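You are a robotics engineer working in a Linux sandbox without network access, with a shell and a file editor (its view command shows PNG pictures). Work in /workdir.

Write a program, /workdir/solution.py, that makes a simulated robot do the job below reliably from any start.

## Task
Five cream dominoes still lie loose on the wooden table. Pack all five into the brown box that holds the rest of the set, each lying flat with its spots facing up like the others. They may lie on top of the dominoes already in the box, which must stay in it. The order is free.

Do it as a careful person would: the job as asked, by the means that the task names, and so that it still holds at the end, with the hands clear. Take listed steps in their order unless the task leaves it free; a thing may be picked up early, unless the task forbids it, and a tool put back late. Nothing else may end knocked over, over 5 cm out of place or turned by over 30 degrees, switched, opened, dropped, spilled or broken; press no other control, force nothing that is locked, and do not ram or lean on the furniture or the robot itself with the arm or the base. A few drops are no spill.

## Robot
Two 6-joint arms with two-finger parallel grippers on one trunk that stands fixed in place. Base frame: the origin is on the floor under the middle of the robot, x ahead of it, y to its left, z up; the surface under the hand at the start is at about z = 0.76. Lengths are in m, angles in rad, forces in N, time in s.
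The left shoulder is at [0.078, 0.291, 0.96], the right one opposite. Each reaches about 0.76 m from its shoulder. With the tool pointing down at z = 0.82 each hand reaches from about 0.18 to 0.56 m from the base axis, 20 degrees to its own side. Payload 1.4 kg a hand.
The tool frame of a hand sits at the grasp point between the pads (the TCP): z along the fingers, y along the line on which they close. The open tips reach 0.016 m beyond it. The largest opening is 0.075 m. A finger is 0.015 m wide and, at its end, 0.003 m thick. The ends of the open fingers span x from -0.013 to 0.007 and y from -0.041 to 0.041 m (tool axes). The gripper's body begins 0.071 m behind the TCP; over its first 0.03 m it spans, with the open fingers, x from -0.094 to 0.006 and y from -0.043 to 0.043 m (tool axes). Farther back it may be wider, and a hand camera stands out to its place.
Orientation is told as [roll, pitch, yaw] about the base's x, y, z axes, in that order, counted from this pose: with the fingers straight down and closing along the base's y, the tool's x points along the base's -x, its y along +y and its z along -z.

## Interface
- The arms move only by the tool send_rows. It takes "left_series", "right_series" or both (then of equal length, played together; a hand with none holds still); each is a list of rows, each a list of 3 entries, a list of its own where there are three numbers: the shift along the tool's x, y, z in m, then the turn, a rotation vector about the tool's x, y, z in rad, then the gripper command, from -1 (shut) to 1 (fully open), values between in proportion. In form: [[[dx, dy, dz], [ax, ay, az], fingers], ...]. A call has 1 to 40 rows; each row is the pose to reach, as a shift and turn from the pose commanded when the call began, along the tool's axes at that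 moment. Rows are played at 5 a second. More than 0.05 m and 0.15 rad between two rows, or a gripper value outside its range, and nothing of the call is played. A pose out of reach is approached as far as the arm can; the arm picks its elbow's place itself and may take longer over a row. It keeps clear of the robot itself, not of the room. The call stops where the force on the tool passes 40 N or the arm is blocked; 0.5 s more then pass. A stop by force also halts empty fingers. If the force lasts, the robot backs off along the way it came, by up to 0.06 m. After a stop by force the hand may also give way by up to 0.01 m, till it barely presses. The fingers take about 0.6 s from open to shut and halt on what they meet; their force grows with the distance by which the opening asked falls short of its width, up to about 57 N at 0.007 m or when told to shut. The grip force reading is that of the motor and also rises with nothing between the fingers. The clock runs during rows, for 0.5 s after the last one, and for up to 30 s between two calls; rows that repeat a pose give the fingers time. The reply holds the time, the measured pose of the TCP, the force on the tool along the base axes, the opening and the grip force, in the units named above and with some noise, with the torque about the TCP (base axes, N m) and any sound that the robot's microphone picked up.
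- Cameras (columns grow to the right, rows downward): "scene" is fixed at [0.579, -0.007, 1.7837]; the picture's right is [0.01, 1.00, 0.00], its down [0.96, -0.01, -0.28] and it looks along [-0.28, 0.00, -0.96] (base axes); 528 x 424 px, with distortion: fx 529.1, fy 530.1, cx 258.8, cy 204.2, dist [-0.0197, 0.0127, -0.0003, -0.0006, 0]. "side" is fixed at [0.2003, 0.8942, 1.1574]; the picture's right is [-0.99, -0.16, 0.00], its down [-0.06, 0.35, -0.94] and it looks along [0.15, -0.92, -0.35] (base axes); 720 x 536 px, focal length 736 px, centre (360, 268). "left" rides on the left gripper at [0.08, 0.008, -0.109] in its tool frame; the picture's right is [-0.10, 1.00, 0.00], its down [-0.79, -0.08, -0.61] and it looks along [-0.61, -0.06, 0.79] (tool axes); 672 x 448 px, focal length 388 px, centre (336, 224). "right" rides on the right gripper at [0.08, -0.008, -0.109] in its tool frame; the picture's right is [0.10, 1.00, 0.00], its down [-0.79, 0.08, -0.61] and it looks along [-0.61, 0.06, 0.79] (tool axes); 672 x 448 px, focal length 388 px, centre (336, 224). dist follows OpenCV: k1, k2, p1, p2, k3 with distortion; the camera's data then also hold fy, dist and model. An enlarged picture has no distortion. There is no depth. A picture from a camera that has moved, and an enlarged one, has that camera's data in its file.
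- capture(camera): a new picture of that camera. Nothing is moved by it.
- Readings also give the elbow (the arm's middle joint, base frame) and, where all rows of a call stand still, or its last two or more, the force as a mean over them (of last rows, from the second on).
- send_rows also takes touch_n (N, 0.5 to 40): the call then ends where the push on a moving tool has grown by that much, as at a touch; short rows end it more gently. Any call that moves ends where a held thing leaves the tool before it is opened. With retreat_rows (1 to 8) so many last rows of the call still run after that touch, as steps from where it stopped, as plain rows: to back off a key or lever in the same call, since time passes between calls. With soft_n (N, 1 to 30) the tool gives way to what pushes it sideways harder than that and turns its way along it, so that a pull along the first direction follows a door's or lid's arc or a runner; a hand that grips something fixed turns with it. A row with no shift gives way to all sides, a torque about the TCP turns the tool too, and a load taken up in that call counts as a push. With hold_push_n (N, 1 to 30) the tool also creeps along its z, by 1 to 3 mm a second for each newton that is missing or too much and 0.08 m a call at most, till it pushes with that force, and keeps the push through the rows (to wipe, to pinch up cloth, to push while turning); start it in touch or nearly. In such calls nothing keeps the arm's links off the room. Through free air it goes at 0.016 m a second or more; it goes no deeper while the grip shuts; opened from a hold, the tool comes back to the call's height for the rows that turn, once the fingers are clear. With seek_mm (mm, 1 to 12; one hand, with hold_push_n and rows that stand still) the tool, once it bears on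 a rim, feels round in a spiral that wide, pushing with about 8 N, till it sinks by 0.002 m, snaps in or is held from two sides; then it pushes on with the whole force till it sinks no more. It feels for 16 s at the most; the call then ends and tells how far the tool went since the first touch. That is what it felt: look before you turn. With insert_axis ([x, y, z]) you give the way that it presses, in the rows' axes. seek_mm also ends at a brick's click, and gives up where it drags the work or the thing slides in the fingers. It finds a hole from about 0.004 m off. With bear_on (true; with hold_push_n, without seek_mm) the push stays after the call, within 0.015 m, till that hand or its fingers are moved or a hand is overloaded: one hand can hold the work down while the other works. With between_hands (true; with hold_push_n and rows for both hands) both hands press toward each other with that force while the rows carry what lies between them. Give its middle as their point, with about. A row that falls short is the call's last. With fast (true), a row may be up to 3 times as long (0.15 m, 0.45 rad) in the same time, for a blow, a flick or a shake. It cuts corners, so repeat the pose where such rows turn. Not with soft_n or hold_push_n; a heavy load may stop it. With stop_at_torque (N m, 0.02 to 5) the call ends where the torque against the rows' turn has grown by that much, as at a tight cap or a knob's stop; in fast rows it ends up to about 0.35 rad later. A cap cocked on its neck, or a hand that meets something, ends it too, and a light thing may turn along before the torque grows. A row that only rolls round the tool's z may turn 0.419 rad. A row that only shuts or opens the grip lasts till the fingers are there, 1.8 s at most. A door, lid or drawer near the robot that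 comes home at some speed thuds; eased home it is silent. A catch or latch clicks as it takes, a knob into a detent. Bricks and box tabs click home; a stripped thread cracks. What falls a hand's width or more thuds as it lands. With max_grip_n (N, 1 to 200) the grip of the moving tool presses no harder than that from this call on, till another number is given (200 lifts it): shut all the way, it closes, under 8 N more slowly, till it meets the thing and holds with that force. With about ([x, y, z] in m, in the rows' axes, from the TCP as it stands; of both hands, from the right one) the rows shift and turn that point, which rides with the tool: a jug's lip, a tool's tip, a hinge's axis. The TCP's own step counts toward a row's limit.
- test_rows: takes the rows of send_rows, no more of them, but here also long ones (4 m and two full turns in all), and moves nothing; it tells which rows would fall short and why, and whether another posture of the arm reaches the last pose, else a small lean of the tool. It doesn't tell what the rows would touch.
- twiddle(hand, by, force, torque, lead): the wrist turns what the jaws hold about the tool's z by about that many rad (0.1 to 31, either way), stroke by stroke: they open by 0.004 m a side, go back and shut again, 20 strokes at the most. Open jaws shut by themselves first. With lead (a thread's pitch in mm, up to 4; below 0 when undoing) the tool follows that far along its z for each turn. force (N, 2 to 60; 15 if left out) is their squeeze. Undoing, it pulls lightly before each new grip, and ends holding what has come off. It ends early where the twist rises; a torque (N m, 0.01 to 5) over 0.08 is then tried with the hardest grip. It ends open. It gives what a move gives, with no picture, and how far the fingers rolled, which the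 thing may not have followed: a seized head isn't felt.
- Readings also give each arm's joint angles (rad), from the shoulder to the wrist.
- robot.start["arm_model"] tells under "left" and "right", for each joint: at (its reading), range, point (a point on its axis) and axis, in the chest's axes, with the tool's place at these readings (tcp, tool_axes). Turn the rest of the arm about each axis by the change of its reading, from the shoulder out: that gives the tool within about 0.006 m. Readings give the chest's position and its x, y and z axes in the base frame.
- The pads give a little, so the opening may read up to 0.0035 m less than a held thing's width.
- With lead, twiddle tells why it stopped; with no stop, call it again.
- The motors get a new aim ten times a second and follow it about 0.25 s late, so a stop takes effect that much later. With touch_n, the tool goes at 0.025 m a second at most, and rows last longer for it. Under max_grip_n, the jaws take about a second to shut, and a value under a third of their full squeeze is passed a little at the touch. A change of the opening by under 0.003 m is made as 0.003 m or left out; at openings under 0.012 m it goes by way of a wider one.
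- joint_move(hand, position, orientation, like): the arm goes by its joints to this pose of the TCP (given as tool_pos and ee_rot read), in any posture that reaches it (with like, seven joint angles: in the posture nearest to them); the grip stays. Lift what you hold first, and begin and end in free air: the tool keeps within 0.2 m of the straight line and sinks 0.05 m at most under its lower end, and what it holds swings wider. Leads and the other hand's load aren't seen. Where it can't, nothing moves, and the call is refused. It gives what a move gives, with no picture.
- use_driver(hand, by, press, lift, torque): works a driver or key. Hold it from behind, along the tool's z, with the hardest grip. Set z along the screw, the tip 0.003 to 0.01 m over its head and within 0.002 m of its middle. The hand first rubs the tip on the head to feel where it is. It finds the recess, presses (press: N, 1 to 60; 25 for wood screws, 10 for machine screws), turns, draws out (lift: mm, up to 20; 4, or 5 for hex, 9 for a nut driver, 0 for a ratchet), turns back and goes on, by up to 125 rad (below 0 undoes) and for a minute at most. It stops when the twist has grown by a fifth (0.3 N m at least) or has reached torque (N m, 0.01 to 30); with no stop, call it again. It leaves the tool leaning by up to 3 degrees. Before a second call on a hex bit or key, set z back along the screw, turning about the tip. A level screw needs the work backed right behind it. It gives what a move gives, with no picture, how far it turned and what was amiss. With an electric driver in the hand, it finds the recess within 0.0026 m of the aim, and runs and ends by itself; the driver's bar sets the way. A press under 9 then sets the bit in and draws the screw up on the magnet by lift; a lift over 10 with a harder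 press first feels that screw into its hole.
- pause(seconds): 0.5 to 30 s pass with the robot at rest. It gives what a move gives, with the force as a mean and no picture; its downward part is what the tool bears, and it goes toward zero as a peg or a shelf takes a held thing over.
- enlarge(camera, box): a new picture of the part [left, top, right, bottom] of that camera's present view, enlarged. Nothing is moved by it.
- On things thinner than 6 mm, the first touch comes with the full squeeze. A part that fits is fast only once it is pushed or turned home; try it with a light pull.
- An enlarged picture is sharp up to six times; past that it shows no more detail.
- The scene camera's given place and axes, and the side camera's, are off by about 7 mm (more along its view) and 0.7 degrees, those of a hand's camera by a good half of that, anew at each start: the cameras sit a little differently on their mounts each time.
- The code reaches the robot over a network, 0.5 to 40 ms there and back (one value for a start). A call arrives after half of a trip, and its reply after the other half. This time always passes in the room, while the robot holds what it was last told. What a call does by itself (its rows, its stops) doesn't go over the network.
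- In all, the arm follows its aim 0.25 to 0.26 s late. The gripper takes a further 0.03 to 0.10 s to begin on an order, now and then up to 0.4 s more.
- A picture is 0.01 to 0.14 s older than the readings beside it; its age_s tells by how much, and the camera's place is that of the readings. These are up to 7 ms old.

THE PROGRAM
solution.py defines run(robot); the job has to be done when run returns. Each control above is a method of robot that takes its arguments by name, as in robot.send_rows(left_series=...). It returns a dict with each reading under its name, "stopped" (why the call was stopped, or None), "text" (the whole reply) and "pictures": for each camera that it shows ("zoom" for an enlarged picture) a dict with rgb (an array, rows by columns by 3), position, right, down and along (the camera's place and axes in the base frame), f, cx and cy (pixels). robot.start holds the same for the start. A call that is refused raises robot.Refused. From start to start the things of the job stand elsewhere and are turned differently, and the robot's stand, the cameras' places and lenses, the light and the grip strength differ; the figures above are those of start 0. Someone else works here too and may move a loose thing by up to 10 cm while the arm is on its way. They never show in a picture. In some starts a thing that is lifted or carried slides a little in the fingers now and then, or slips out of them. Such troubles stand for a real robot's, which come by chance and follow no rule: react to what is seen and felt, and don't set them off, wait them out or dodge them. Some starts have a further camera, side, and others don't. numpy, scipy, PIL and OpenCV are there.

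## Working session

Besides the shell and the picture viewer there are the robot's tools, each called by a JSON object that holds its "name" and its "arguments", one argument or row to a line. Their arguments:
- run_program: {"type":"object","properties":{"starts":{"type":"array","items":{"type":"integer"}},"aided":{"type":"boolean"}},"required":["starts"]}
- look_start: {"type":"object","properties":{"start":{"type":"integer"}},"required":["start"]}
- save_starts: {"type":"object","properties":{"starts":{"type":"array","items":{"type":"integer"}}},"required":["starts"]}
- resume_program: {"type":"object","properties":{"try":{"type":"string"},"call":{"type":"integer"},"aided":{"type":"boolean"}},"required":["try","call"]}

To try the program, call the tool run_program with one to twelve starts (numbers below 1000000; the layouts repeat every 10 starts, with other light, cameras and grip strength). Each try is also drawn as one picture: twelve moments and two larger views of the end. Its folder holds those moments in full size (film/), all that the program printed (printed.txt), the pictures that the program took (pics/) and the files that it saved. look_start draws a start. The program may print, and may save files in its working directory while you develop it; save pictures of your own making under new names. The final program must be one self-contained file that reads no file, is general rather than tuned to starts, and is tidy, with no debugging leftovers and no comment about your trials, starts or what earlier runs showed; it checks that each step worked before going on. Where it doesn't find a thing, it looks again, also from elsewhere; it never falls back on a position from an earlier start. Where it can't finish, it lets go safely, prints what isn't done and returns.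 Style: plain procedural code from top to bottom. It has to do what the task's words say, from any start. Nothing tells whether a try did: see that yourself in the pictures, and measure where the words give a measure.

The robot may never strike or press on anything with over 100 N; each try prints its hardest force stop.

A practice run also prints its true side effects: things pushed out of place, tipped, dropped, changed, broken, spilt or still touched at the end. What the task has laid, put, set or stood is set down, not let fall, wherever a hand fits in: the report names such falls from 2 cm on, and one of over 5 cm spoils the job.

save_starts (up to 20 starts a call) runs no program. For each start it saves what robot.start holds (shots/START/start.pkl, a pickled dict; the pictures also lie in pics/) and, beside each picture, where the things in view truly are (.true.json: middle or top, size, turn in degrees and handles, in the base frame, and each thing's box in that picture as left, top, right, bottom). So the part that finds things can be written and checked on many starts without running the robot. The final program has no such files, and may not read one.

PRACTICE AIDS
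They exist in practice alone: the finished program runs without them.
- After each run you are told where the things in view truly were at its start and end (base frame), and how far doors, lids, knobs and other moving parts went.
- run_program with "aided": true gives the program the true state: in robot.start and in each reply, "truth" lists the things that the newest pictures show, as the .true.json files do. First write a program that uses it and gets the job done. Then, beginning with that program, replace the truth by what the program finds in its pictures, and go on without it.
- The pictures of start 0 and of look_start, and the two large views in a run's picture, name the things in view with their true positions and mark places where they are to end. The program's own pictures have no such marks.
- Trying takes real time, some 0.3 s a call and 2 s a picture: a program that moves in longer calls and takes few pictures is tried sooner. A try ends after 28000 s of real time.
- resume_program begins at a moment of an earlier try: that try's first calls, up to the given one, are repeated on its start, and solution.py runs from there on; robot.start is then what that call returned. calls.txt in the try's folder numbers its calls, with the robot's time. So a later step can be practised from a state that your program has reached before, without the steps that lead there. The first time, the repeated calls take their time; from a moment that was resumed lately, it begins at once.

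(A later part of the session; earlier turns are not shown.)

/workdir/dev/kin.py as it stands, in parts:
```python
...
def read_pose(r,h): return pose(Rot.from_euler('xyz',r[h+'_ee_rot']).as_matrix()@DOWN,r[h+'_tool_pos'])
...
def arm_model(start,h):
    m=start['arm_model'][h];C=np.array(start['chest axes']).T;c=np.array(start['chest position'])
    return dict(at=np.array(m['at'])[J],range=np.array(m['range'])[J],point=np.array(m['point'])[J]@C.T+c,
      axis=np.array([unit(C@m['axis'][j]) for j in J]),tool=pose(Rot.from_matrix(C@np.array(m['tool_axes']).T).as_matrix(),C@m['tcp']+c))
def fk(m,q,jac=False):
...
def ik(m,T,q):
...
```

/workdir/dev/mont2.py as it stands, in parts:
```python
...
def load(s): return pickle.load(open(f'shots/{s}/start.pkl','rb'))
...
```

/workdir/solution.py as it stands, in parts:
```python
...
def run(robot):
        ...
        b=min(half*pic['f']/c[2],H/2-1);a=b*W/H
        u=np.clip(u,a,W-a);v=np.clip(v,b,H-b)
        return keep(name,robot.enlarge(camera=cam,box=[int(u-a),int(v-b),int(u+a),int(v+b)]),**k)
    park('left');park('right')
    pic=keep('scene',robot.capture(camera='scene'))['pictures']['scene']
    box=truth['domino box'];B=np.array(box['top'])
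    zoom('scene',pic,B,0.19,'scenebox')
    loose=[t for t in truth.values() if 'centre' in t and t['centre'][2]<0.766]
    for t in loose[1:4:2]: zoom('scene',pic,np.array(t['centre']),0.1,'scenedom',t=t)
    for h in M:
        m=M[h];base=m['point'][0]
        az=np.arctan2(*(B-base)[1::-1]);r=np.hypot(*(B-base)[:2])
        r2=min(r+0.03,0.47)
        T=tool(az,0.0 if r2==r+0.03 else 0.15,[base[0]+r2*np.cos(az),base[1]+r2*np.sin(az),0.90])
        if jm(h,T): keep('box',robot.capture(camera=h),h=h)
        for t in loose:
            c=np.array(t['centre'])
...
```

{"name": "run_program", "arguments": {
  "starts": [0,1,2,3,4,5,6,7,8,9],
  "aided": true
}}

```text
start 0: the program ran to its end; ended at 34 s after 37 calls; force stops 0; side effects: none; picture: runs/003_start0/film.png
truly, at the start (base frame, m): double nine domino middle [0.292, -0.307, 0.765], turned -77.0 degrees; domino box top [0.369, 0.031, 0.764], turned -80.0 degrees; nine six domino middle [0.521, -0.163, 0.765], turned -122.0 degrees; six three domino middle [0.536, 0.132, 0.765], turned 149.0 degrees; eight three domino middle [0.413, 0.37, 0.765], turned -47.0 degrees; eight one domino middle [0.351, 0.235, 0.765], turned 89.0 degrees; nine seven domino middle [0.337, -0.084, 0.779], turned -80.0 degrees; nine four domino middle [0.371, -0.078, 0.779], turned -80.0 degrees; double seven domino middle [0.337, -0.084, 0.769], turned -80.0 degrees; seven two domino middle [0.328, -0.031, 0.779], turned -80.0 degrees; eight six domino middle [0.37, -0.079, 0.769], turned -80.0 degrees; six five domino middle [0.362, -0.025, 0.779], turned -80.0 degrees; nine eight domino middle [0.328, -0.03, 0.769], turned -80.0 degrees; eight blank domino middle [0.404, -0.072, 0.769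], turned -80.0 degrees; nine five domino middle [0.361, -0.025, 0.769], turned -80.0 degrees; double three domino middle [0.395, -0.019, 0.779], turned -80.0 degrees
truly, at the end (base frame, m): double nine domino middle [0.292, -0.307, 0.765], turned -77.0 degrees; domino box top [0.369, 0.031, 0.764], turned -80.0 degrees; nine six domino middle [0.521, -0.163, 0.765], turned -122.0 degrees; six three domino middle [0.536, 0.132, 0.765], turned 149.0 degrees; eight three domino middle [0.413, 0.37, 0.765], turned -47.0 degrees; eight one domino middle [0.351, 0.235, 0.765], turned 89.0 degrees
done

start 1: the program ran to its end; ended at 34 s after 37 calls; force stops 0; side effects: none; picture: runs/003_start1/film.png
truly, at the start (base frame, m): double nine domino middle [0.286, -0.291, 0.765], turned 75.0 degrees; domino box top [0.348, 0.048, 0.764], turned 41.0 degrees; nine six domino middle [0.413, -0.304, 0.765], turned 108.0 degrees; six three domino middle [0.6, -0.02, 0.765], turned 161.0 degrees; eight three domino middle [0.41, 0.404, 0.765], turned -59.0 degrees; eight one domino middle [0.331, 0.393, 0.765], turned 144.0 degrees; seven six domino middle [0.301, -0.061, 0.779], turned 41.0 degrees; nine two domino middle [0.3, -0.061, 0.769], turned 41.0 degrees; seven blank domino middle [0.278, -0.035, 0.779], turned 41.0 degrees; eight five domino middle [0.341, -0.026, 0.779], turned 41.0 degrees; four two domino middle [0.278, -0.036, 0.769], turned 41.0 degrees; double four domino middle [0.341, -0.026, 0.769], turned 41.0 degrees; four three domino middle [0.318, -0.001, 0.779], turned 41.0 degrees; double five domino middle [0.256, -0.011, 0.779], turned 41.0 degrees; eight two domino middle [0.318, -0.001, 0.769], turned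 41.0 degrees; double one domino middle [0.255, -0.01, 0.769], turned 41.0 degrees
truly, at the end (base frame, m): double nine domino middle [0.286, -0.291, 0.765], turned 75.0 degrees; domino box top [0.348, 0.048, 0.764], turned 41.0 degrees; nine six domino middle [0.413, -0.304, 0.765], turned 108.0 degrees; six three domino middle [0.6, -0.02, 0.765], turned 161.0 degrees; eight three domino middle [0.41, 0.404, 0.765], turned -59.0 degrees; eight one domino middle [0.331, 0.393, 0.765], turned 144.0 degrees
done

start 2: the program ran to its end; ended at 33 s after 37 calls; force stops 0; side effects: none; picture: runs/003_start2/film.png
truly, at the start (base frame, m): double nine domino middle [0.321, -0.281, 0.765], turned 63.0 degrees; domino box top [0.404, 0.083, 0.764], turned -88.0 degrees; nine six domino middle [0.582, -0.114, 0.765], turned -51.0 degrees; six three domino middle [0.573, 0.089, 0.765], turned -125.0 degrees; eight three domino middle [0.504, 0.277, 0.765], turned -40.0 degrees; eight one domino middle [0.314, 0.431, 0.765], turned -23.0 degrees; seven six domino middle [0.349, 0.189, 0.779], turned -88.0 degrees; nine seven domino middle [0.357, -0.027, 0.779], turned -88.0 degrees; seven blank domino middle [0.384, 0.19, 0.779], turned -88.0 degrees; double seven domino middle [0.357, -0.026, 0.769], turned -88.0 degrees; nine two domino middle [0.349, 0.189, 0.769], turned -88.0 degrees; seven two domino middle [0.355, 0.027, 0.779], turned -88.0 degrees; eight five domino middle [0.351, 0.136, 0.779], turned -88.0 degrees; four two domino middle [0.383, 0.19, 0.769], turned -88.0 degrees; double five domino middle [0.417, 0.192, 0.779], turned -88.0 degrees; four three domino middle [0.385, 0.137, 0.779], turned -88.0 degrees
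truly, at the end (base frame, m): double nine domino middle [0.321, -0.281, 0.765], turned 63.0 degrees; domino box top [0.404, 0.083, 0.764], turned -88.0 degrees; nine six domino middle [0.582, -0.114, 0.765], turned -51.0 degrees; six three domino middle [0.573, 0.089, 0.765], turned -125.0 degrees; eight three domino middle [0.504, 0.277, 0.765], turned -40.0 degrees; eight one domino middle [0.314, 0.431, 0.765], turned -23.0 degrees; seven six domino middle [0.349, 0.189, 0.779], turned -88.0 degrees; nine two domino middle [0.349, 0.189, 0.769], turned -88.0 degrees; seven blank domino middle [0.384, 0.19, 0.779], turned -88.0 degrees
done

start 3: the program ran to its end; ended at 33 s after 37 calls; force stops 0; side effects: none; picture: runs/003_start3/film.png
truly, at the start (base frame, m): double nine domino middle [0.383, -0.364, 0.765], turned 163.0 degrees; domino box top [0.404, -0.019, 0.764], turned -51.0 degrees; nine six domino middle [0.476, -0.345, 0.765], turned -17.0 degrees; six three domino middle [0.656, -0.008, 0.765], turned -8.0 degrees; eight three domino middle [0.374, 0.312, 0.765], turned 92.0 degrees; eight one domino middle [0.289, 0.297, 0.765], turned 8.0 degrees; double five domino middle [0.349, 0.075, 0.779], turned -51.0 degrees; five one domino middle [0.375, 0.097, 0.769], turned -51.0 degrees; double one domino middle [0.349, 0.076, 0.769], turned -51.0 degrees; seven blank domino middle [0.323, 0.054, 0.779], turned -51.0 degrees; four two domino middle [0.323, 0.054, 0.769], turned -51.0 degrees; four blank domino middle [0.383, 0.034, 0.779], turned -51.0 degrees; three blank domino middle [0.41, 0.055, 0.769], turned -51.0 degrees; five four domino middle [0.383, 0.033, 0.769], turned -51.0 degrees; seven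 six domino middle [0.296, 0.032, 0.779], turned -51.0 degrees; four three domino middle [0.356, 0.012, 0.779], turned -51.0 degrees
truly, at the end (base frame, m): double nine domino middle [0.383, -0.364, 0.765], turned 163.0 degrees; domino box top [0.404, -0.019, 0.764], turned -51.0 degrees; nine six domino middle [0.476, -0.345, 0.765], turned -17.0 degrees; six three domino middle [0.656, -0.008, 0.765], turned -8.0 degrees; eight three domino middle [0.374, 0.312, 0.765], turned 92.0 degrees; eight one domino middle [0.289, 0.297, 0.765], turned 8.0 degrees
done

start 4: the program ran to its end; ended at 31 s after 36 calls; force stops 0; side effects: none; picture: runs/003_start4/film.png
truly, at the start (base frame, m): double nine domino middle [0.417, -0.194, 0.765], turned -116.0 degrees; domino box top [0.415, 0.048, 0.764], turned 57.0 degrees; nine six domino middle [0.563, -0.281, 0.765], turned 25.0 degrees; six three domino middle [0.65, -0.131, 0.765], turned 174.0 degrees; eight three domino middle [0.453, 0.317, 0.765], turned 119.0 degrees; eight one domino middle [0.352, 0.371, 0.765], turned -113.0 degrees; double six domino middle [0.401, 0.121, 0.769], turned 57.0 degrees; nine one domino middle [0.43, 0.167, 0.769], turned 57.0 degrees; double three domino middle [0.43, 0.103, 0.779], turned 57.0 degrees; nine three domino middle [0.372, 0.076, 0.769], turned 57.0 degrees; five three domino middle [0.43, 0.102, 0.769], turned 57.0 degrees; eight four domino middle [0.401, 0.058, 0.779], turned 57.0 degrees; eight blank domino middle [0.459, 0.148, 0.769], turned 57.0 degrees; six five domino middle [0.458, 0.084, 0.779], turned 57.0 degrees; two one domino middle [0.401, 0.057, 0.769], turned 57.0 degrees; nine four domino middle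 [0.488, 0.13, 0.779], turned 57.0 degrees
truly, at the end (base frame, m): double nine domino middle [0.417, -0.194, 0.765], turned -116.0 degrees; domino box top [0.415, 0.048, 0.764], turned 57.0 degrees; nine six domino middle [0.563, -0.281, 0.765], turned 25.0 degrees; six three domino middle [0.65, -0.131, 0.765], turned 174.0 degrees; eight three domino middle [0.453, 0.317, 0.765], turned 119.0 degrees; eight one domino middle [0.352, 0.371, 0.765], turned -113.0 degrees
refused jm left it found no way there; nothing moved
done

start 5: the program ran to its end; ended at 34 s after 37 calls; force stops 0; side effects: none; picture: runs/003_start5/film.png
truly, at the start (base frame, m): double nine domino middle [0.28, -0.122, 0.765], turned -124.0 degrees; domino box top [0.41, 0.077, 0.764], turned -89.0 degrees; nine six domino middle [0.555, -0.192, 0.765], turned 91.0 degrees; six three domino middle [0.563, 0.115, 0.765], turned -150.0 degrees; eight three domino middle [0.33, 0.392, 0.765], turned -17.0 degrees; eight one domino middle [0.338, 0.292, 0.765], turned 98.0 degrees; nine seven domino middle [0.36, -0.032, 0.779], turned -89.0 degrees; double seven domino middle [0.36, -0.031, 0.769], turned -89.0 degrees; seven two domino middle [0.359, 0.022, 0.779], turned -89.0 degrees; nine four domino middle [0.395, -0.032, 0.779], turned -89.0 degrees; nine eight domino middle [0.36, 0.023, 0.769], turned -89.0 degrees; eight six domino middle [0.394, -0.032, 0.769], turned -89.0 degrees; six five domino middle [0.394, 0.023, 0.779], turned -89.0 degrees; nine five domino middle [0.394, 0.023, 0.769], turned -89.0 degrees; six one domino middle [0.359, 0.077, 0.779], turned -89.0 degrees; six blank domino middle [0.359, 0.076, 0.769], turned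 -89.0 degrees
truly, at the end (base frame, m): double nine domino middle [0.28, -0.122, 0.765], turned -124.0 degrees; domino box top [0.41, 0.077, 0.764], turned -89.0 degrees; nine six domino middle [0.555, -0.192, 0.765], turned 91.0 degrees; six three domino middle [0.563, 0.115, 0.765], turned -150.0 degrees; eight three domino middle [0.33, 0.392, 0.765], turned -17.0 degrees; eight one domino middle [0.338, 0.292, 0.765], turned 98.0 degrees
done

start 6: the program ran to its end; ended at 34 s after 37 calls; force stops 0; side effects: none; picture: runs/003_start6/film.png
truly, at the start (base frame, m): double nine domino middle [0.272, -0.285, 0.765], turned -104.0 degrees; domino box top [0.432, -0.024, 0.764], turned 73.0 degrees; nine six domino middle [0.438, -0.285, 0.765], turned 158.0 degrees; six three domino middle [0.598, -0.09, 0.765], turned 7.0 degrees; eight three domino middle [0.49, 0.248, 0.765], turned 10.0 degrees; eight one domino middle [0.269, 0.323, 0.765], turned 11.0 degrees; double five domino middle [0.385, -0.122, 0.779], turned 73.0 degrees; five one domino middle [0.351, -0.112, 0.769], turned 73.0 degrees; double one domino middle [0.384, -0.122, 0.769], turned 73.0 degrees; four blank domino middle [0.4, -0.071, 0.779], turned 73.0 degrees; seven blank domino middle [0.417, -0.132, 0.779], turned 73.0 degrees; three blank domino middle [0.367, -0.06, 0.769], turned 73.0 degrees; nine one domino middle [0.414, 0.094, 0.769], turned 73.0 degrees; five four domino middle [0.4, -0.07, 0.769], turned 73.0 degrees; four two domino middle [0.417, -0.132, 0.769], turned 73.0 degrees; four three domino middle [0.433, -0.081, 0.779], turned 73.0 degrees
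truly, at the end (base frame, m): double nine domino middle [0.272, -0.285, 0.765], turned -104.0 degrees; domino box top [0.432, -0.024, 0.764], turned 73.0 degrees; nine six domino middle [0.438, -0.285, 0.765], turned 158.0 degrees; six three domino middle [0.598, -0.09, 0.765], turned 7.0 degrees; eight three domino middle [0.49, 0.248, 0.765], turned 10.0 degrees; eight one domino middle [0.269, 0.323, 0.765], turned 11.0 degrees
done

start 7: the program ran to its end; ended at 33 s after 37 calls; force stops 0; side effects: none; picture: runs/003_start7/film.png
truly, at the start (base frame, m): double nine domino middle [0.289, -0.164, 0.765], turned -3.0 degrees; domino box top [0.351, 0.069, 0.764], turned -148.0 degrees; nine six domino middle [0.496, -0.177, 0.765], turned 54.0 degrees; six three domino middle [0.593, 0.097, 0.765], turned 131.0 degrees; eight three domino middle [0.367, 0.274, 0.765], turned -2.0 degrees; eight one domino middle [0.384, 0.366, 0.765], turned 155.0 degrees; nine one domino middle [0.286, -0.032, 0.769], turned -148.0 degrees; eight blank domino middle [0.269, -0.003, 0.769], turned -148.0 degrees; nine four domino middle [0.25, 0.026, 0.779], turned -148.0 degrees; double three domino middle [0.315, 0.026, 0.779], turned -148.0 degrees; six one domino middle [0.324, 0.113, 0.779], turned -148.0 degrees; double six domino middle [0.332, -0.003, 0.769], turned -148.0 degrees; eight six domino middle [0.25, 0.026, 0.769], turned -148.0 degrees; eight five domino middle [0.37, 0.141, 0.779], turned -148.0 degrees; seven two domino middle [0.278, 0.084, 0.779], turned -148.0 degrees; five three domino middle [0.314, 0.026, 0.769], turned -148.0 degrees
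truly, at the end (base frame, m): double nine domino middle [0.289, -0.164, 0.765], turned -3.0 degrees; domino box top [0.351, 0.069, 0.764], turned -148.0 degrees; nine six domino middle [0.496, -0.177, 0.765], turned 54.0 degrees; six three domino middle [0.669, 0.128, 0.765], turned 149.0 degrees; eight three domino middle [0.367, 0.274, 0.765], turned -2.0 degrees; eight one domino middle [0.384, 0.366, 0.765], turned 155.0 degrees
done

start 8: the program ran to its end; ended at 33 s after 37 calls; force stops 0; side effects: none; picture: runs/003_start8/film.png
truly, at the start (base frame, m): double nine domino middle [0.314, -0.221, 0.765], turned -28.0 degrees; domino box top [0.547, 0.048, 0.764], turned 14.0 degrees; nine six domino middle [0.398, -0.294, 0.765], turned -164.0 degrees; six three domino middle [0.568, -0.142, 0.765], turned 169.0 degrees; eight three domino middle [0.478, 0.363, 0.765], turned 102.0 degrees; eight one domino middle [0.322, 0.254, 0.765], turned 124.0 degrees; five one domino middle [0.43, 0.072, 0.769], turned 14.0 degrees; double five domino middle [0.438, 0.039, 0.779], turned 14.0 degrees; double one domino middle [0.438, 0.039, 0.769], turned 14.0 degrees; seven blank domino middle [0.446, 0.007, 0.779], turned 14.0 degrees; seven six domino middle [0.454, -0.027, 0.779], turned 14.0 degrees; four two domino middle [0.446, 0.006, 0.769], turned 14.0 degrees; three blank domino middle [0.483, 0.085, 0.769], turned 14.0 degrees; four blank domino middle [0.49, 0.051, 0.779], turned 14.0 degrees; nine two domino middle [0.454, -0.027, 0.769], turned 14.0 degrees; five four domino middle [0.491, 0.052, 0.769], turned 14.0 degrees
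truly, at the end (base frame, m): double nine domino middle [0.314, -0.221, 0.765], turned -28.0 degrees; domino box top [0.547, 0.048, 0.764], turned 14.0 degrees; nine six domino middle [0.398, -0.294, 0.765], turned -164.0 degrees; six three domino middle [0.568, -0.142, 0.765], turned 169.0 degrees; eight three domino middle [0.478, 0.363, 0.765], turned 102.0 degrees; eight one domino middle [0.322, 0.254, 0.765], turned 124.0 degrees
done

start 9: the program ran to its end; ended at 31 s after 36 calls; force stops 0; side effects: none; picture: runs/003_start9/film.png
truly, at the start (base frame, m): double nine domino middle [0.336, -0.395, 0.765], turned 156.0 degrees; domino box top [0.386, 0.016, 0.764], turned 11.0 degrees; nine six domino middle [0.328, -0.303, 0.765], turned 6.0 degrees; six three domino middle [0.532, -0.18, 0.765], turned -67.0 degrees; eight three domino middle [0.519, 0.2, 0.765], turned -136.0 degrees; eight one domino middle [0.24, 0.226, 0.765], turned -122.0 degrees; double five domino middle [0.277, 0.011, 0.779], turned 11.0 degrees; five one domino middle [0.27, 0.045, 0.769], turned 11.0 degrees; four blank domino middle [0.33, 0.022, 0.779], turned 11.0 degrees; double one domino middle [0.277, 0.012, 0.769], turned 11.0 degrees; seven blank domino middle [0.284, -0.022, 0.779], turned 11.0 degrees; three blank domino middle [0.323, 0.056, 0.769], turned 11.0 degrees; five four domino middle [0.33, 0.022, 0.769], turned 11.0 degrees; four three domino middle [0.336, -0.012, 0.779], turned 11.0 degrees; four two domino middle [0.284, -0.022, 0.769], turned 11.0 degrees; seven six domino middle [0.291, -0.055, 0.779], turned 11.0 degrees
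truly, at the end (base frame, m): double nine domino middle [0.336, -0.395, 0.765], turned 156.0 degrees; domino box top [0.386, 0.016, 0.764], turned 11.0 degrees; nine six domino middle [0.328, -0.303, 0.765], turned 6.0 degrees; six three domino middle [0.532, -0.18, 0.765], turned -67.0 degrees; eight three domino middle [0.475, 0.246, 0.765], turned -136.0 degrees; eight one domino middle [0.24, 0.226, 0.765], turned -122.0 degrees
refused jm left it found no way there; nothing moved
done
```

```bash
cd /workdir/dev; cat > view1.py <<'E'
import pickle,cv2,numpy as np,sys
def grid(ims,n,w=400,h=267):
    ims=[cv2.resize(i,(w,h),interpolation=cv2.INTER_AREA) for i in ims]
    while len(ims)%n: ims.append(ims[0]*0)
    return np.vstack([np.hstack(ims[k:k+n]) for k in range(0,len(ims),n)])
if __name__=='__main__':
  D={}
  for s in range(10):
    for n,r,k in pickle.load(open(f'../runs/003_start{s}/log.pkl','rb')):
        if n!='start':
          for p in r.get('pictures',{}).values():
            im=p['rgb'][:,:,::-1].copy();cv2.putText(im,str(s),(5,35),0,1.2,(0,255,0),2);D.setdefault(n,[]).append(im)
  cv2.imwrite('a.png',grid(D['scene']+D['scenebox'],5,320,257))
  cv2.imwrite('b.png',grid(D['box'],4))
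  cv2.imwrite('c.png',grid(D['dom'][2::5]+D['domzoom'][2::5],4))
E
python3 view1.py
```

```text
(no output)
```

View /workdir/dev/a.png

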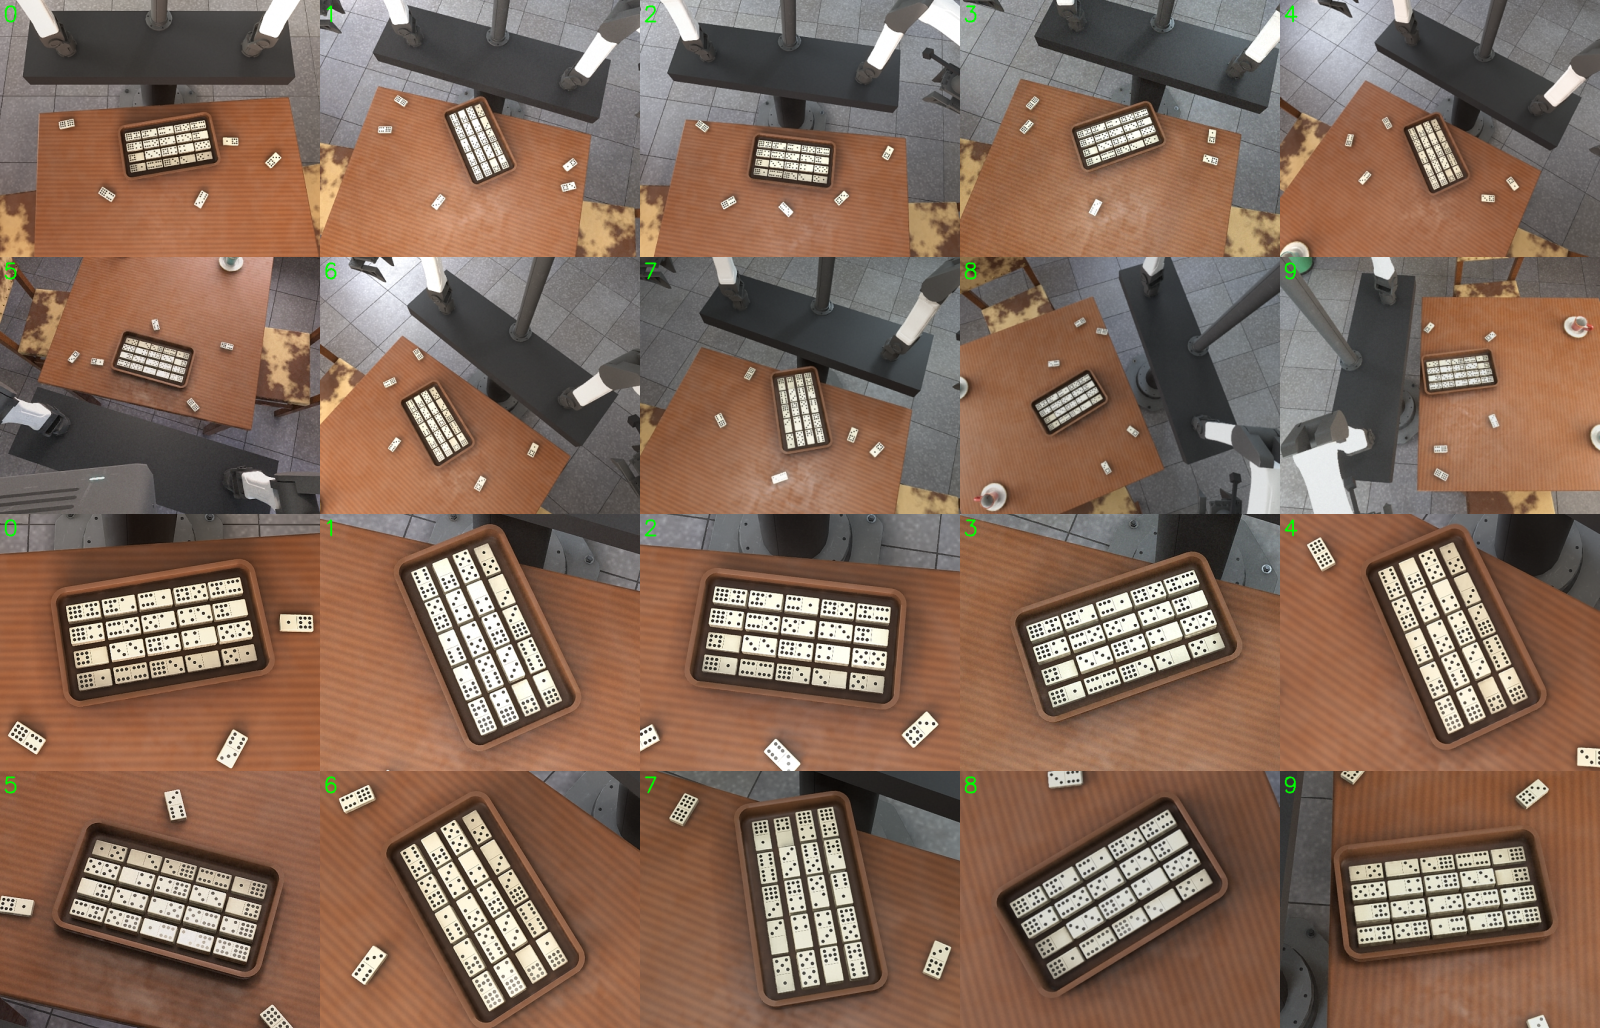

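View /workdir/dev/b.png

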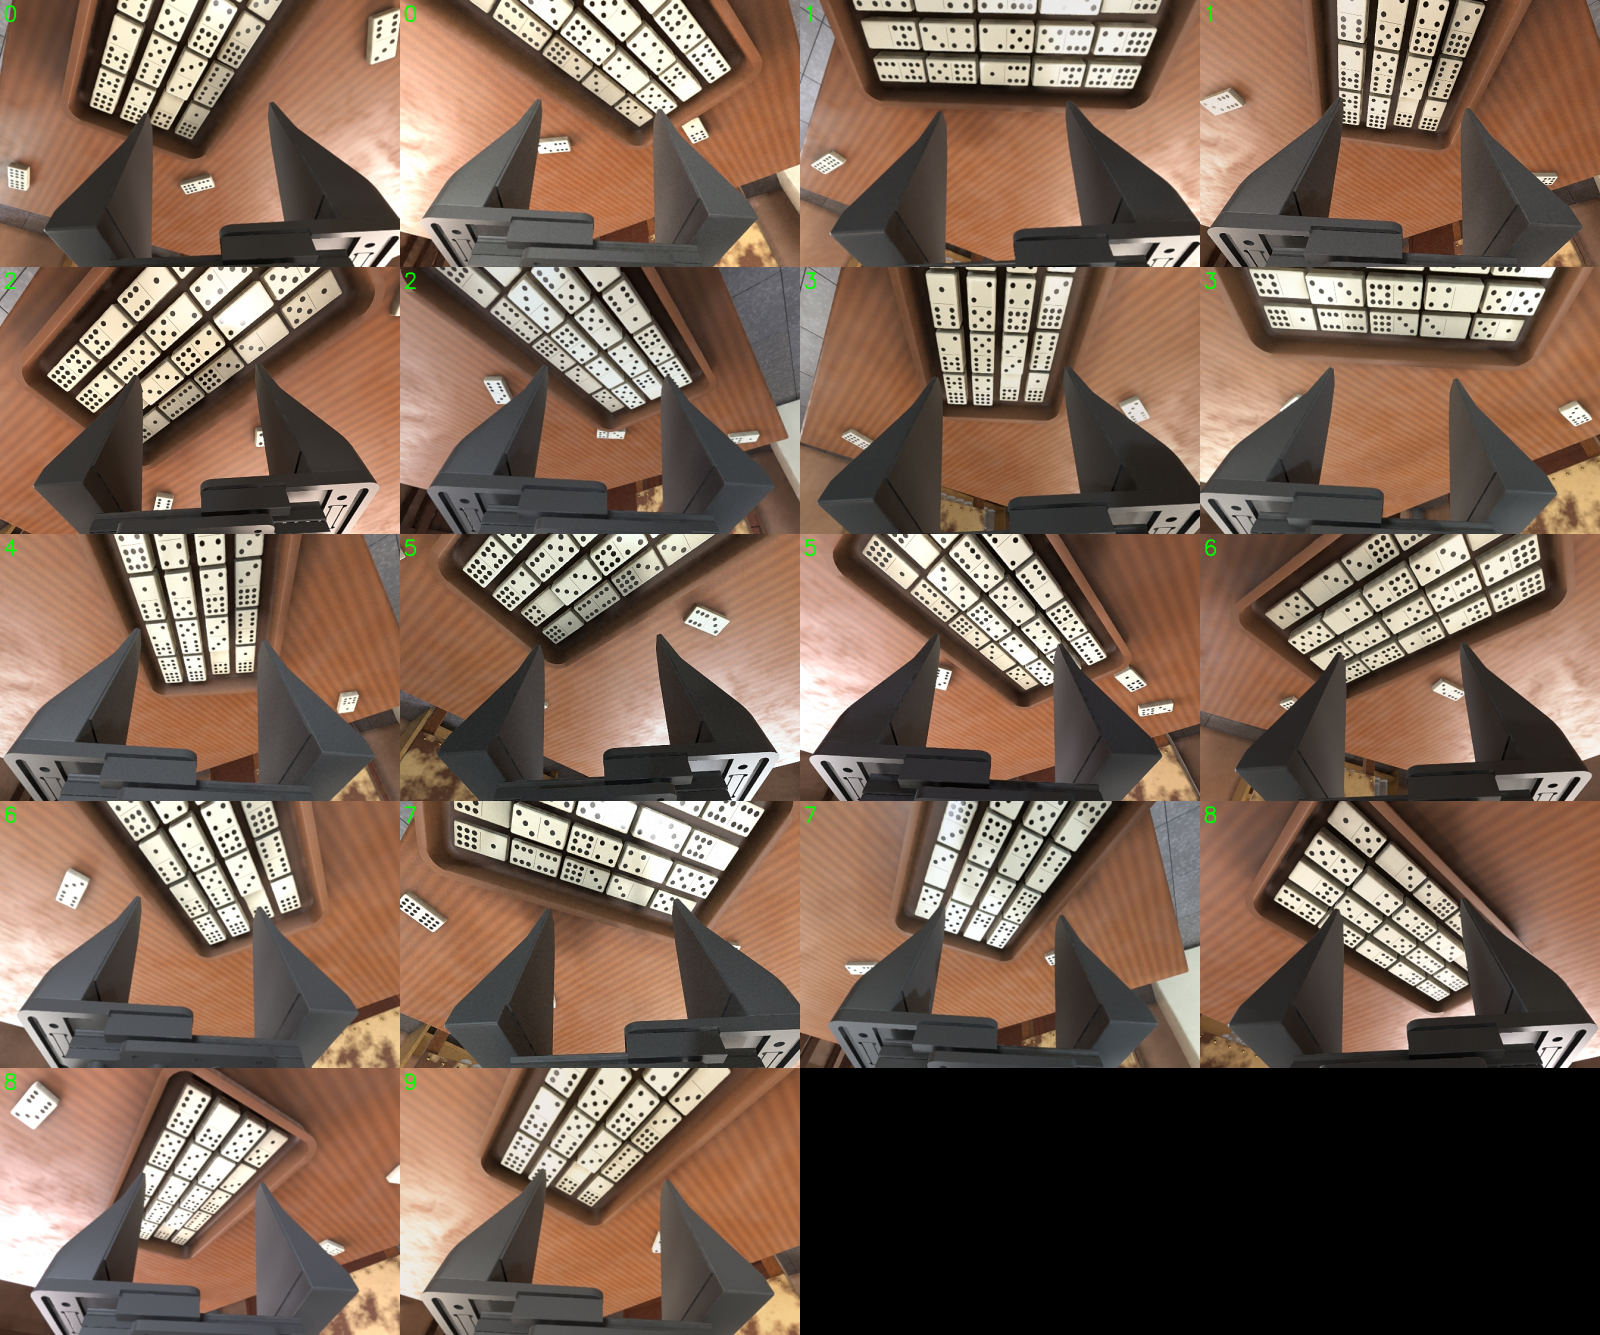

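View /workdir/dev/c.png

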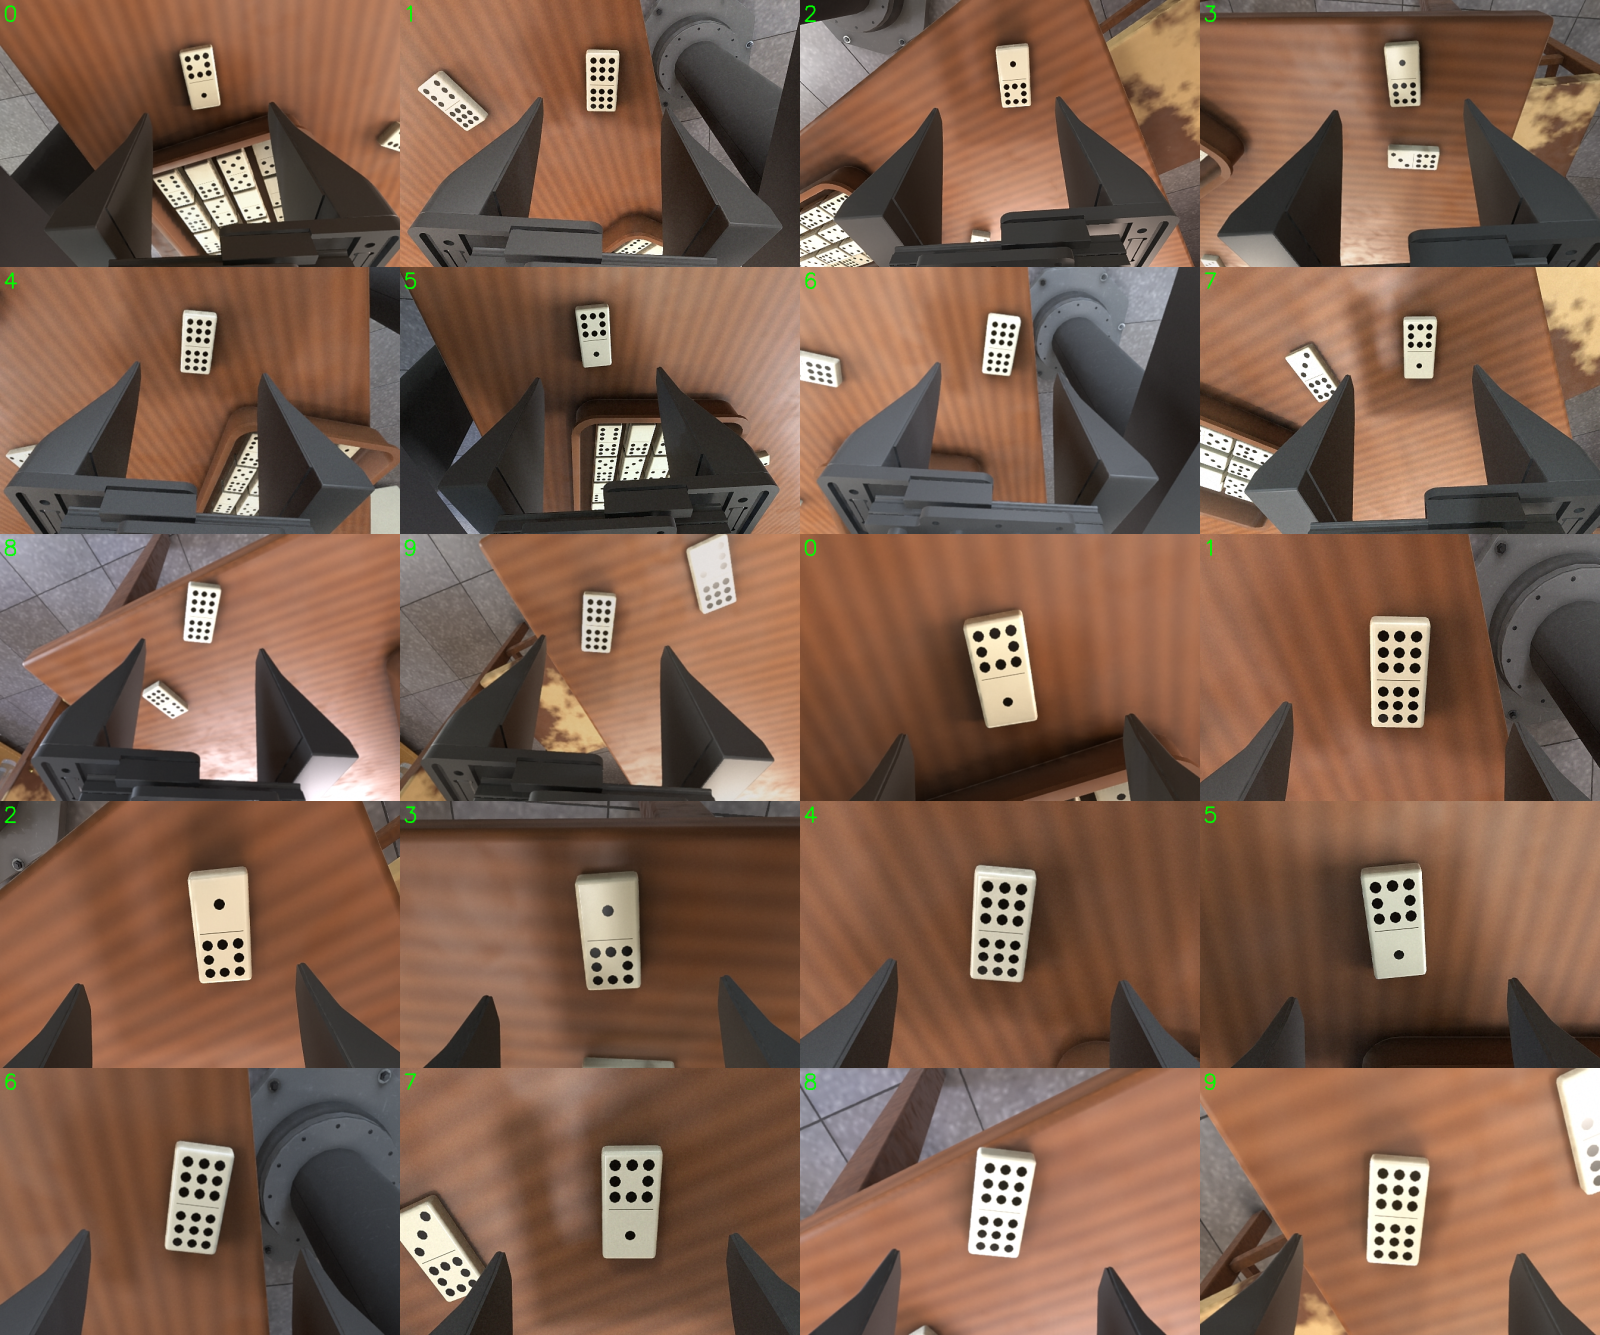

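```bash
cd /workdir/dev; cat > view2.py <<'E'
from view1 import *
from kin import *
ims=[]
for s in range(10):
    for n,r,k in pickle.load(open(f'../runs/003_start{s}/log.pkl','rb')):
        if n=='dom' and k['t']['name'].startswith('six three'):
            im=r['pictures'][k['h']]['rgb'][:,:,::-1].copy();cv2.putText(im,f"{s} {np.degrees(np.arccos(-read_pose(r,k['h'])[2,2])):.0f}",(5,35),0,1.2,(0,255,0),2);ims.append(im)
for s in (2,3,7):
    for n,r,k in pickle.load(open(f'../runs/003_start{s}/log.pkl','rb')):
        if n=='scenedom' and s>2: ims.append(r['pictures']['zoom']['rgb'][:,:,::-1])
cv2.imwrite('a.png',grid(ims[:12],4))
# friction
np.set_printoptions(precision=1,suppress=True,linewidth=150)
for s in (0,3):
    L=pickle.load(open(f'../runs/003_start{s}/log.pkl','rb'));M={h:arm_model(L[0][1],h) for h in ('left','right')}
    prev={h:np.array(L[0][1][h+'_joint angles'])[J] for h in M}
    for n,r,k in L[:24]:
        if 'T' in k:
            h=k['h'];q=np.array(r[h+'_joint angles'])[J];qc=ik(M[h],k['T'],q);P=read_pose(r,h)
            print(n[:2],h[0],'dq',np.round((q-prev[h])*1000).astype(int),'lag',(qc-q)*1000,'dp',(P[:3,3]-k['T'][:3,3])*1000,'fk',np.linalg.norm(fk(M[h],q)[:3,3]-P[:3,3]).round(4));prev[h]=q
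E
python3 view2.py
```

```text
Traceback (most recent call last):
  File "/workdir/dev/view2.py", line 7, in <module>
    im=r['pictures'][k['h']]['rgb'][:,:,::-1].copy();cv2.putText(im,f"{s} {np.degrees(np.arccos(-read_pose(r,k['h'])[2,2])):.0f}",(5,35),0,1.2,(0,255,0),2);ims.append(im)
                                                                                                 ~~~~~~~~~^^^^^^^^^^
  File "/workdir/dev/kin.py", line 10, in read_pose
    def read_pose(r,h): return pose(Rot.from_euler('xyz',r[h+'_ee_rot']).as_matrix()@DOWN,r[h+'_tool_pos'])
                                                         ~^^^^^^^^^^^^^
KeyError: 'left_ee_rot'
```

View /workdir/dev/a.png

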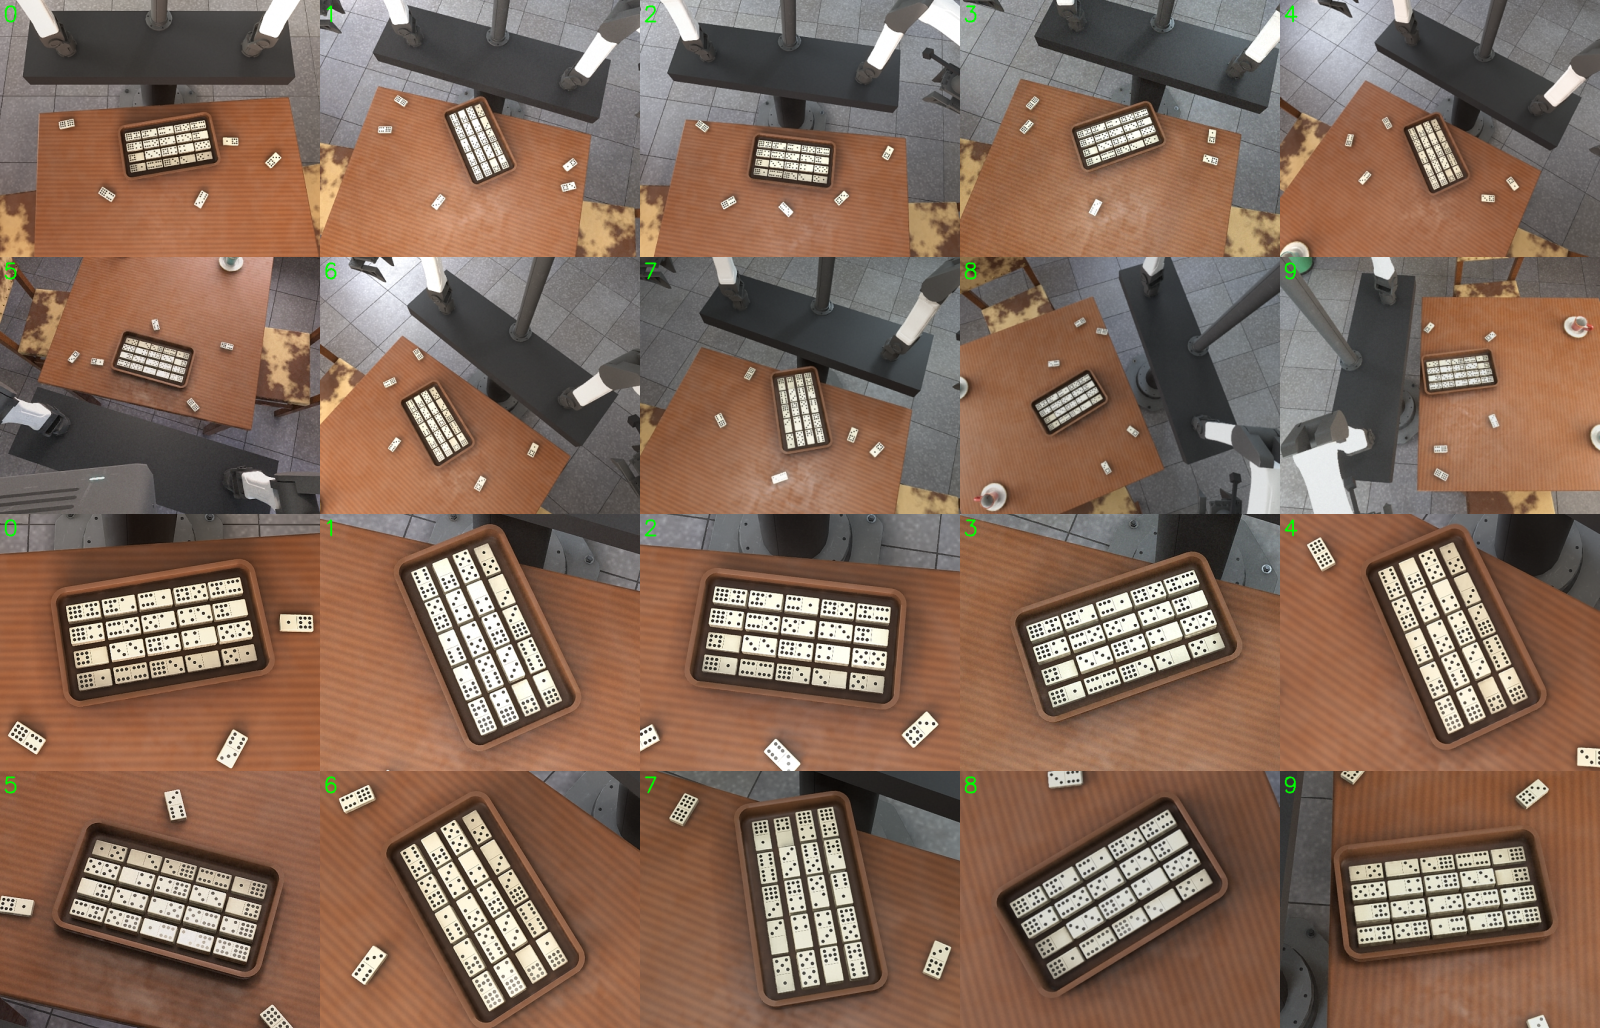

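```bash
cd /workdir/dev; sed -i "s/-read_pose(r,k\['h'\])\[2,2\]/-r['pictures'][k['h']]['along'][2]/" view2.py; python3 view2.py
```

```text
jm l dq [-1670  -145   206   -59     3  -466] lag [ -0.6  -9.5   5.5   7.5 -10.1  -2.9] dp [-0.1  4.2 -1. ] fk 0.0005
jm r dq [-1749  -291   148   146     4  -553] lag [-9.9 -8.1  5.2  6.4 -9.2 -1.4] dp [ 1.2 -2.8 -1. ] fk 0.0007
jm l dq [1921  922 -960   20  -19    2] lag [ -0.2  17.2 -13.4  17.8   8.9   0.1] dp [ 0.4 -3.1  3.7] fk 0.0005
jm l dq [-384  -25  126 -232  -17 -190] lag [ 11.8 -24.4  10.6  -4.9  -8.   -3.6] dp [ 1.8  6.1 -8.5] fk 0.0005
li l dq [   9  168 -122  -66   -2    0] lag [ 2.5 11.6 -9.7 -0.6 -6.1 -3.9] dp [-0.3  1.6  3.6] fk 0.0009
li l dq [   0 -169  115   65    0   -4] lag [  2.8 -23.4  17.6  -3.9  -6.    0.4] dp [ 2.6  1.4 -5.9] fk 0.0005
jm l dq [-428 -512  834 -150   31 -712] lag [ -3.4 -14.2   8.6  -4.8  -3.1  -4. ] dp [ 0.8 -0.8 -2.1] fk 0.0004
li l dq [  -7  168  -12 -163    0   -3] lag [ -4.6   9.7 -10.8  -2.3  -3.1  -9.2] dp [-3.4 -2.   1.4] fk 0.0004
li l dq [   2 -168   16  154    0    0] lag [  1.6 -14.2   4.6   4.2  -3.1  -1. ] dp [ 1.4  0.7 -3.5] fk 0.0005
jm l dq [ 465 -276  340  -67   -7 -299] lag [ 0.9 -6.9  2.   2.4  3.9 -5.7] dp [ 0.4 -0.6 -1.3] fk 0.0002
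li l dq [ -11  198    5 -209    0  -15] lag [-3.   9.9  0.  -6.4  3.9 -5.6] dp [-1.2 -1.3  2.9] fk 0.0004
li l dq [   7 -198   -1  209    0    3] lag [ 4.8 -6.9 -2.   2.4  3.9  6.3] dp [-0.7  0.5 -2.4] fk 0.0007
jm l dq [-1585  -375   263   119     4  -384] lag [ -1.8 -13.7  11.6  -0.3  -9.2   0.1] dp [ 0.2  3.2 -0.7] fk 0.0003
jm r dq [-1639   -99   160   -61    14  -442] lag [-1.4 -5.3  5.1  3.9 -5.3  1.7] dp [ 0.3 -2.3 -0.5] fk 0.0003
jm l dq [1952  876 -895 -149  -14    8] lag [ -1.3  17.8 -12.4  10.2   4.7  -3.1] dp [-0.2 -1.9  4.6] fk 0.0005
jm l dq [-220  160  -67 -677  277  281] lag [ 6.  10.5 -7.1  1.   3.5  2.9] dp [1.5 3.1 3.8] fk 0.0004
li l dq [   2  316 -380   68    0    0] lag [  1.   29.  -50.5  21.2   1.5   0.6] dp [-0.4  1.2  1.9] fk 0.0005
li l dq [   0 -288  370  -58    0    0] lag [  4.  -17.5   2.9  -9.    3.5   2.9] dp [ -0.9   2.7 -10.6] fk 0.0006
jm l dq [-721 -928 1276  379 -263 1123] lag [ -1.1 -11.4  10.   -4.   -9.3   7.5] dp [ 0.9  1.1 -1.1] fk 0.0004
li l dq [  10  192   15 -211   -2   15] lag [ 3.4  8.6 -5.7 -4.3 -7.3  7. ] dp [-2.3  1.4  0.9] fk 0.0006
li l dq [  -7 -192   -3  201    0   -3] lag [ -4.1 -11.4  -2.    6.   -7.3  -4.5] dp [ 0.3 -0.4 -3.9] fk 0.0005
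jm l dq [  170  -171   164     1    -4 -1286] lag [ 3.1 -8.5 10.2 -3.1 -3.2 -7.4] dp [1.7 0.8 0.1] fk 0.0006
li l dq [   3  213   30 -256   -1   -2] lag [ 3.2 10.9  0.3  0.3 -2.3 -2.3] dp [1.7 0.8 2.2] fk 0.0003
li l dq [  -2 -213   -9  246    0   -4] lag [  2.1  -8.5 -10.8   7.   -2.3  -1.4] dp [-2.3  0.7 -4.2] fk 0.0004
```

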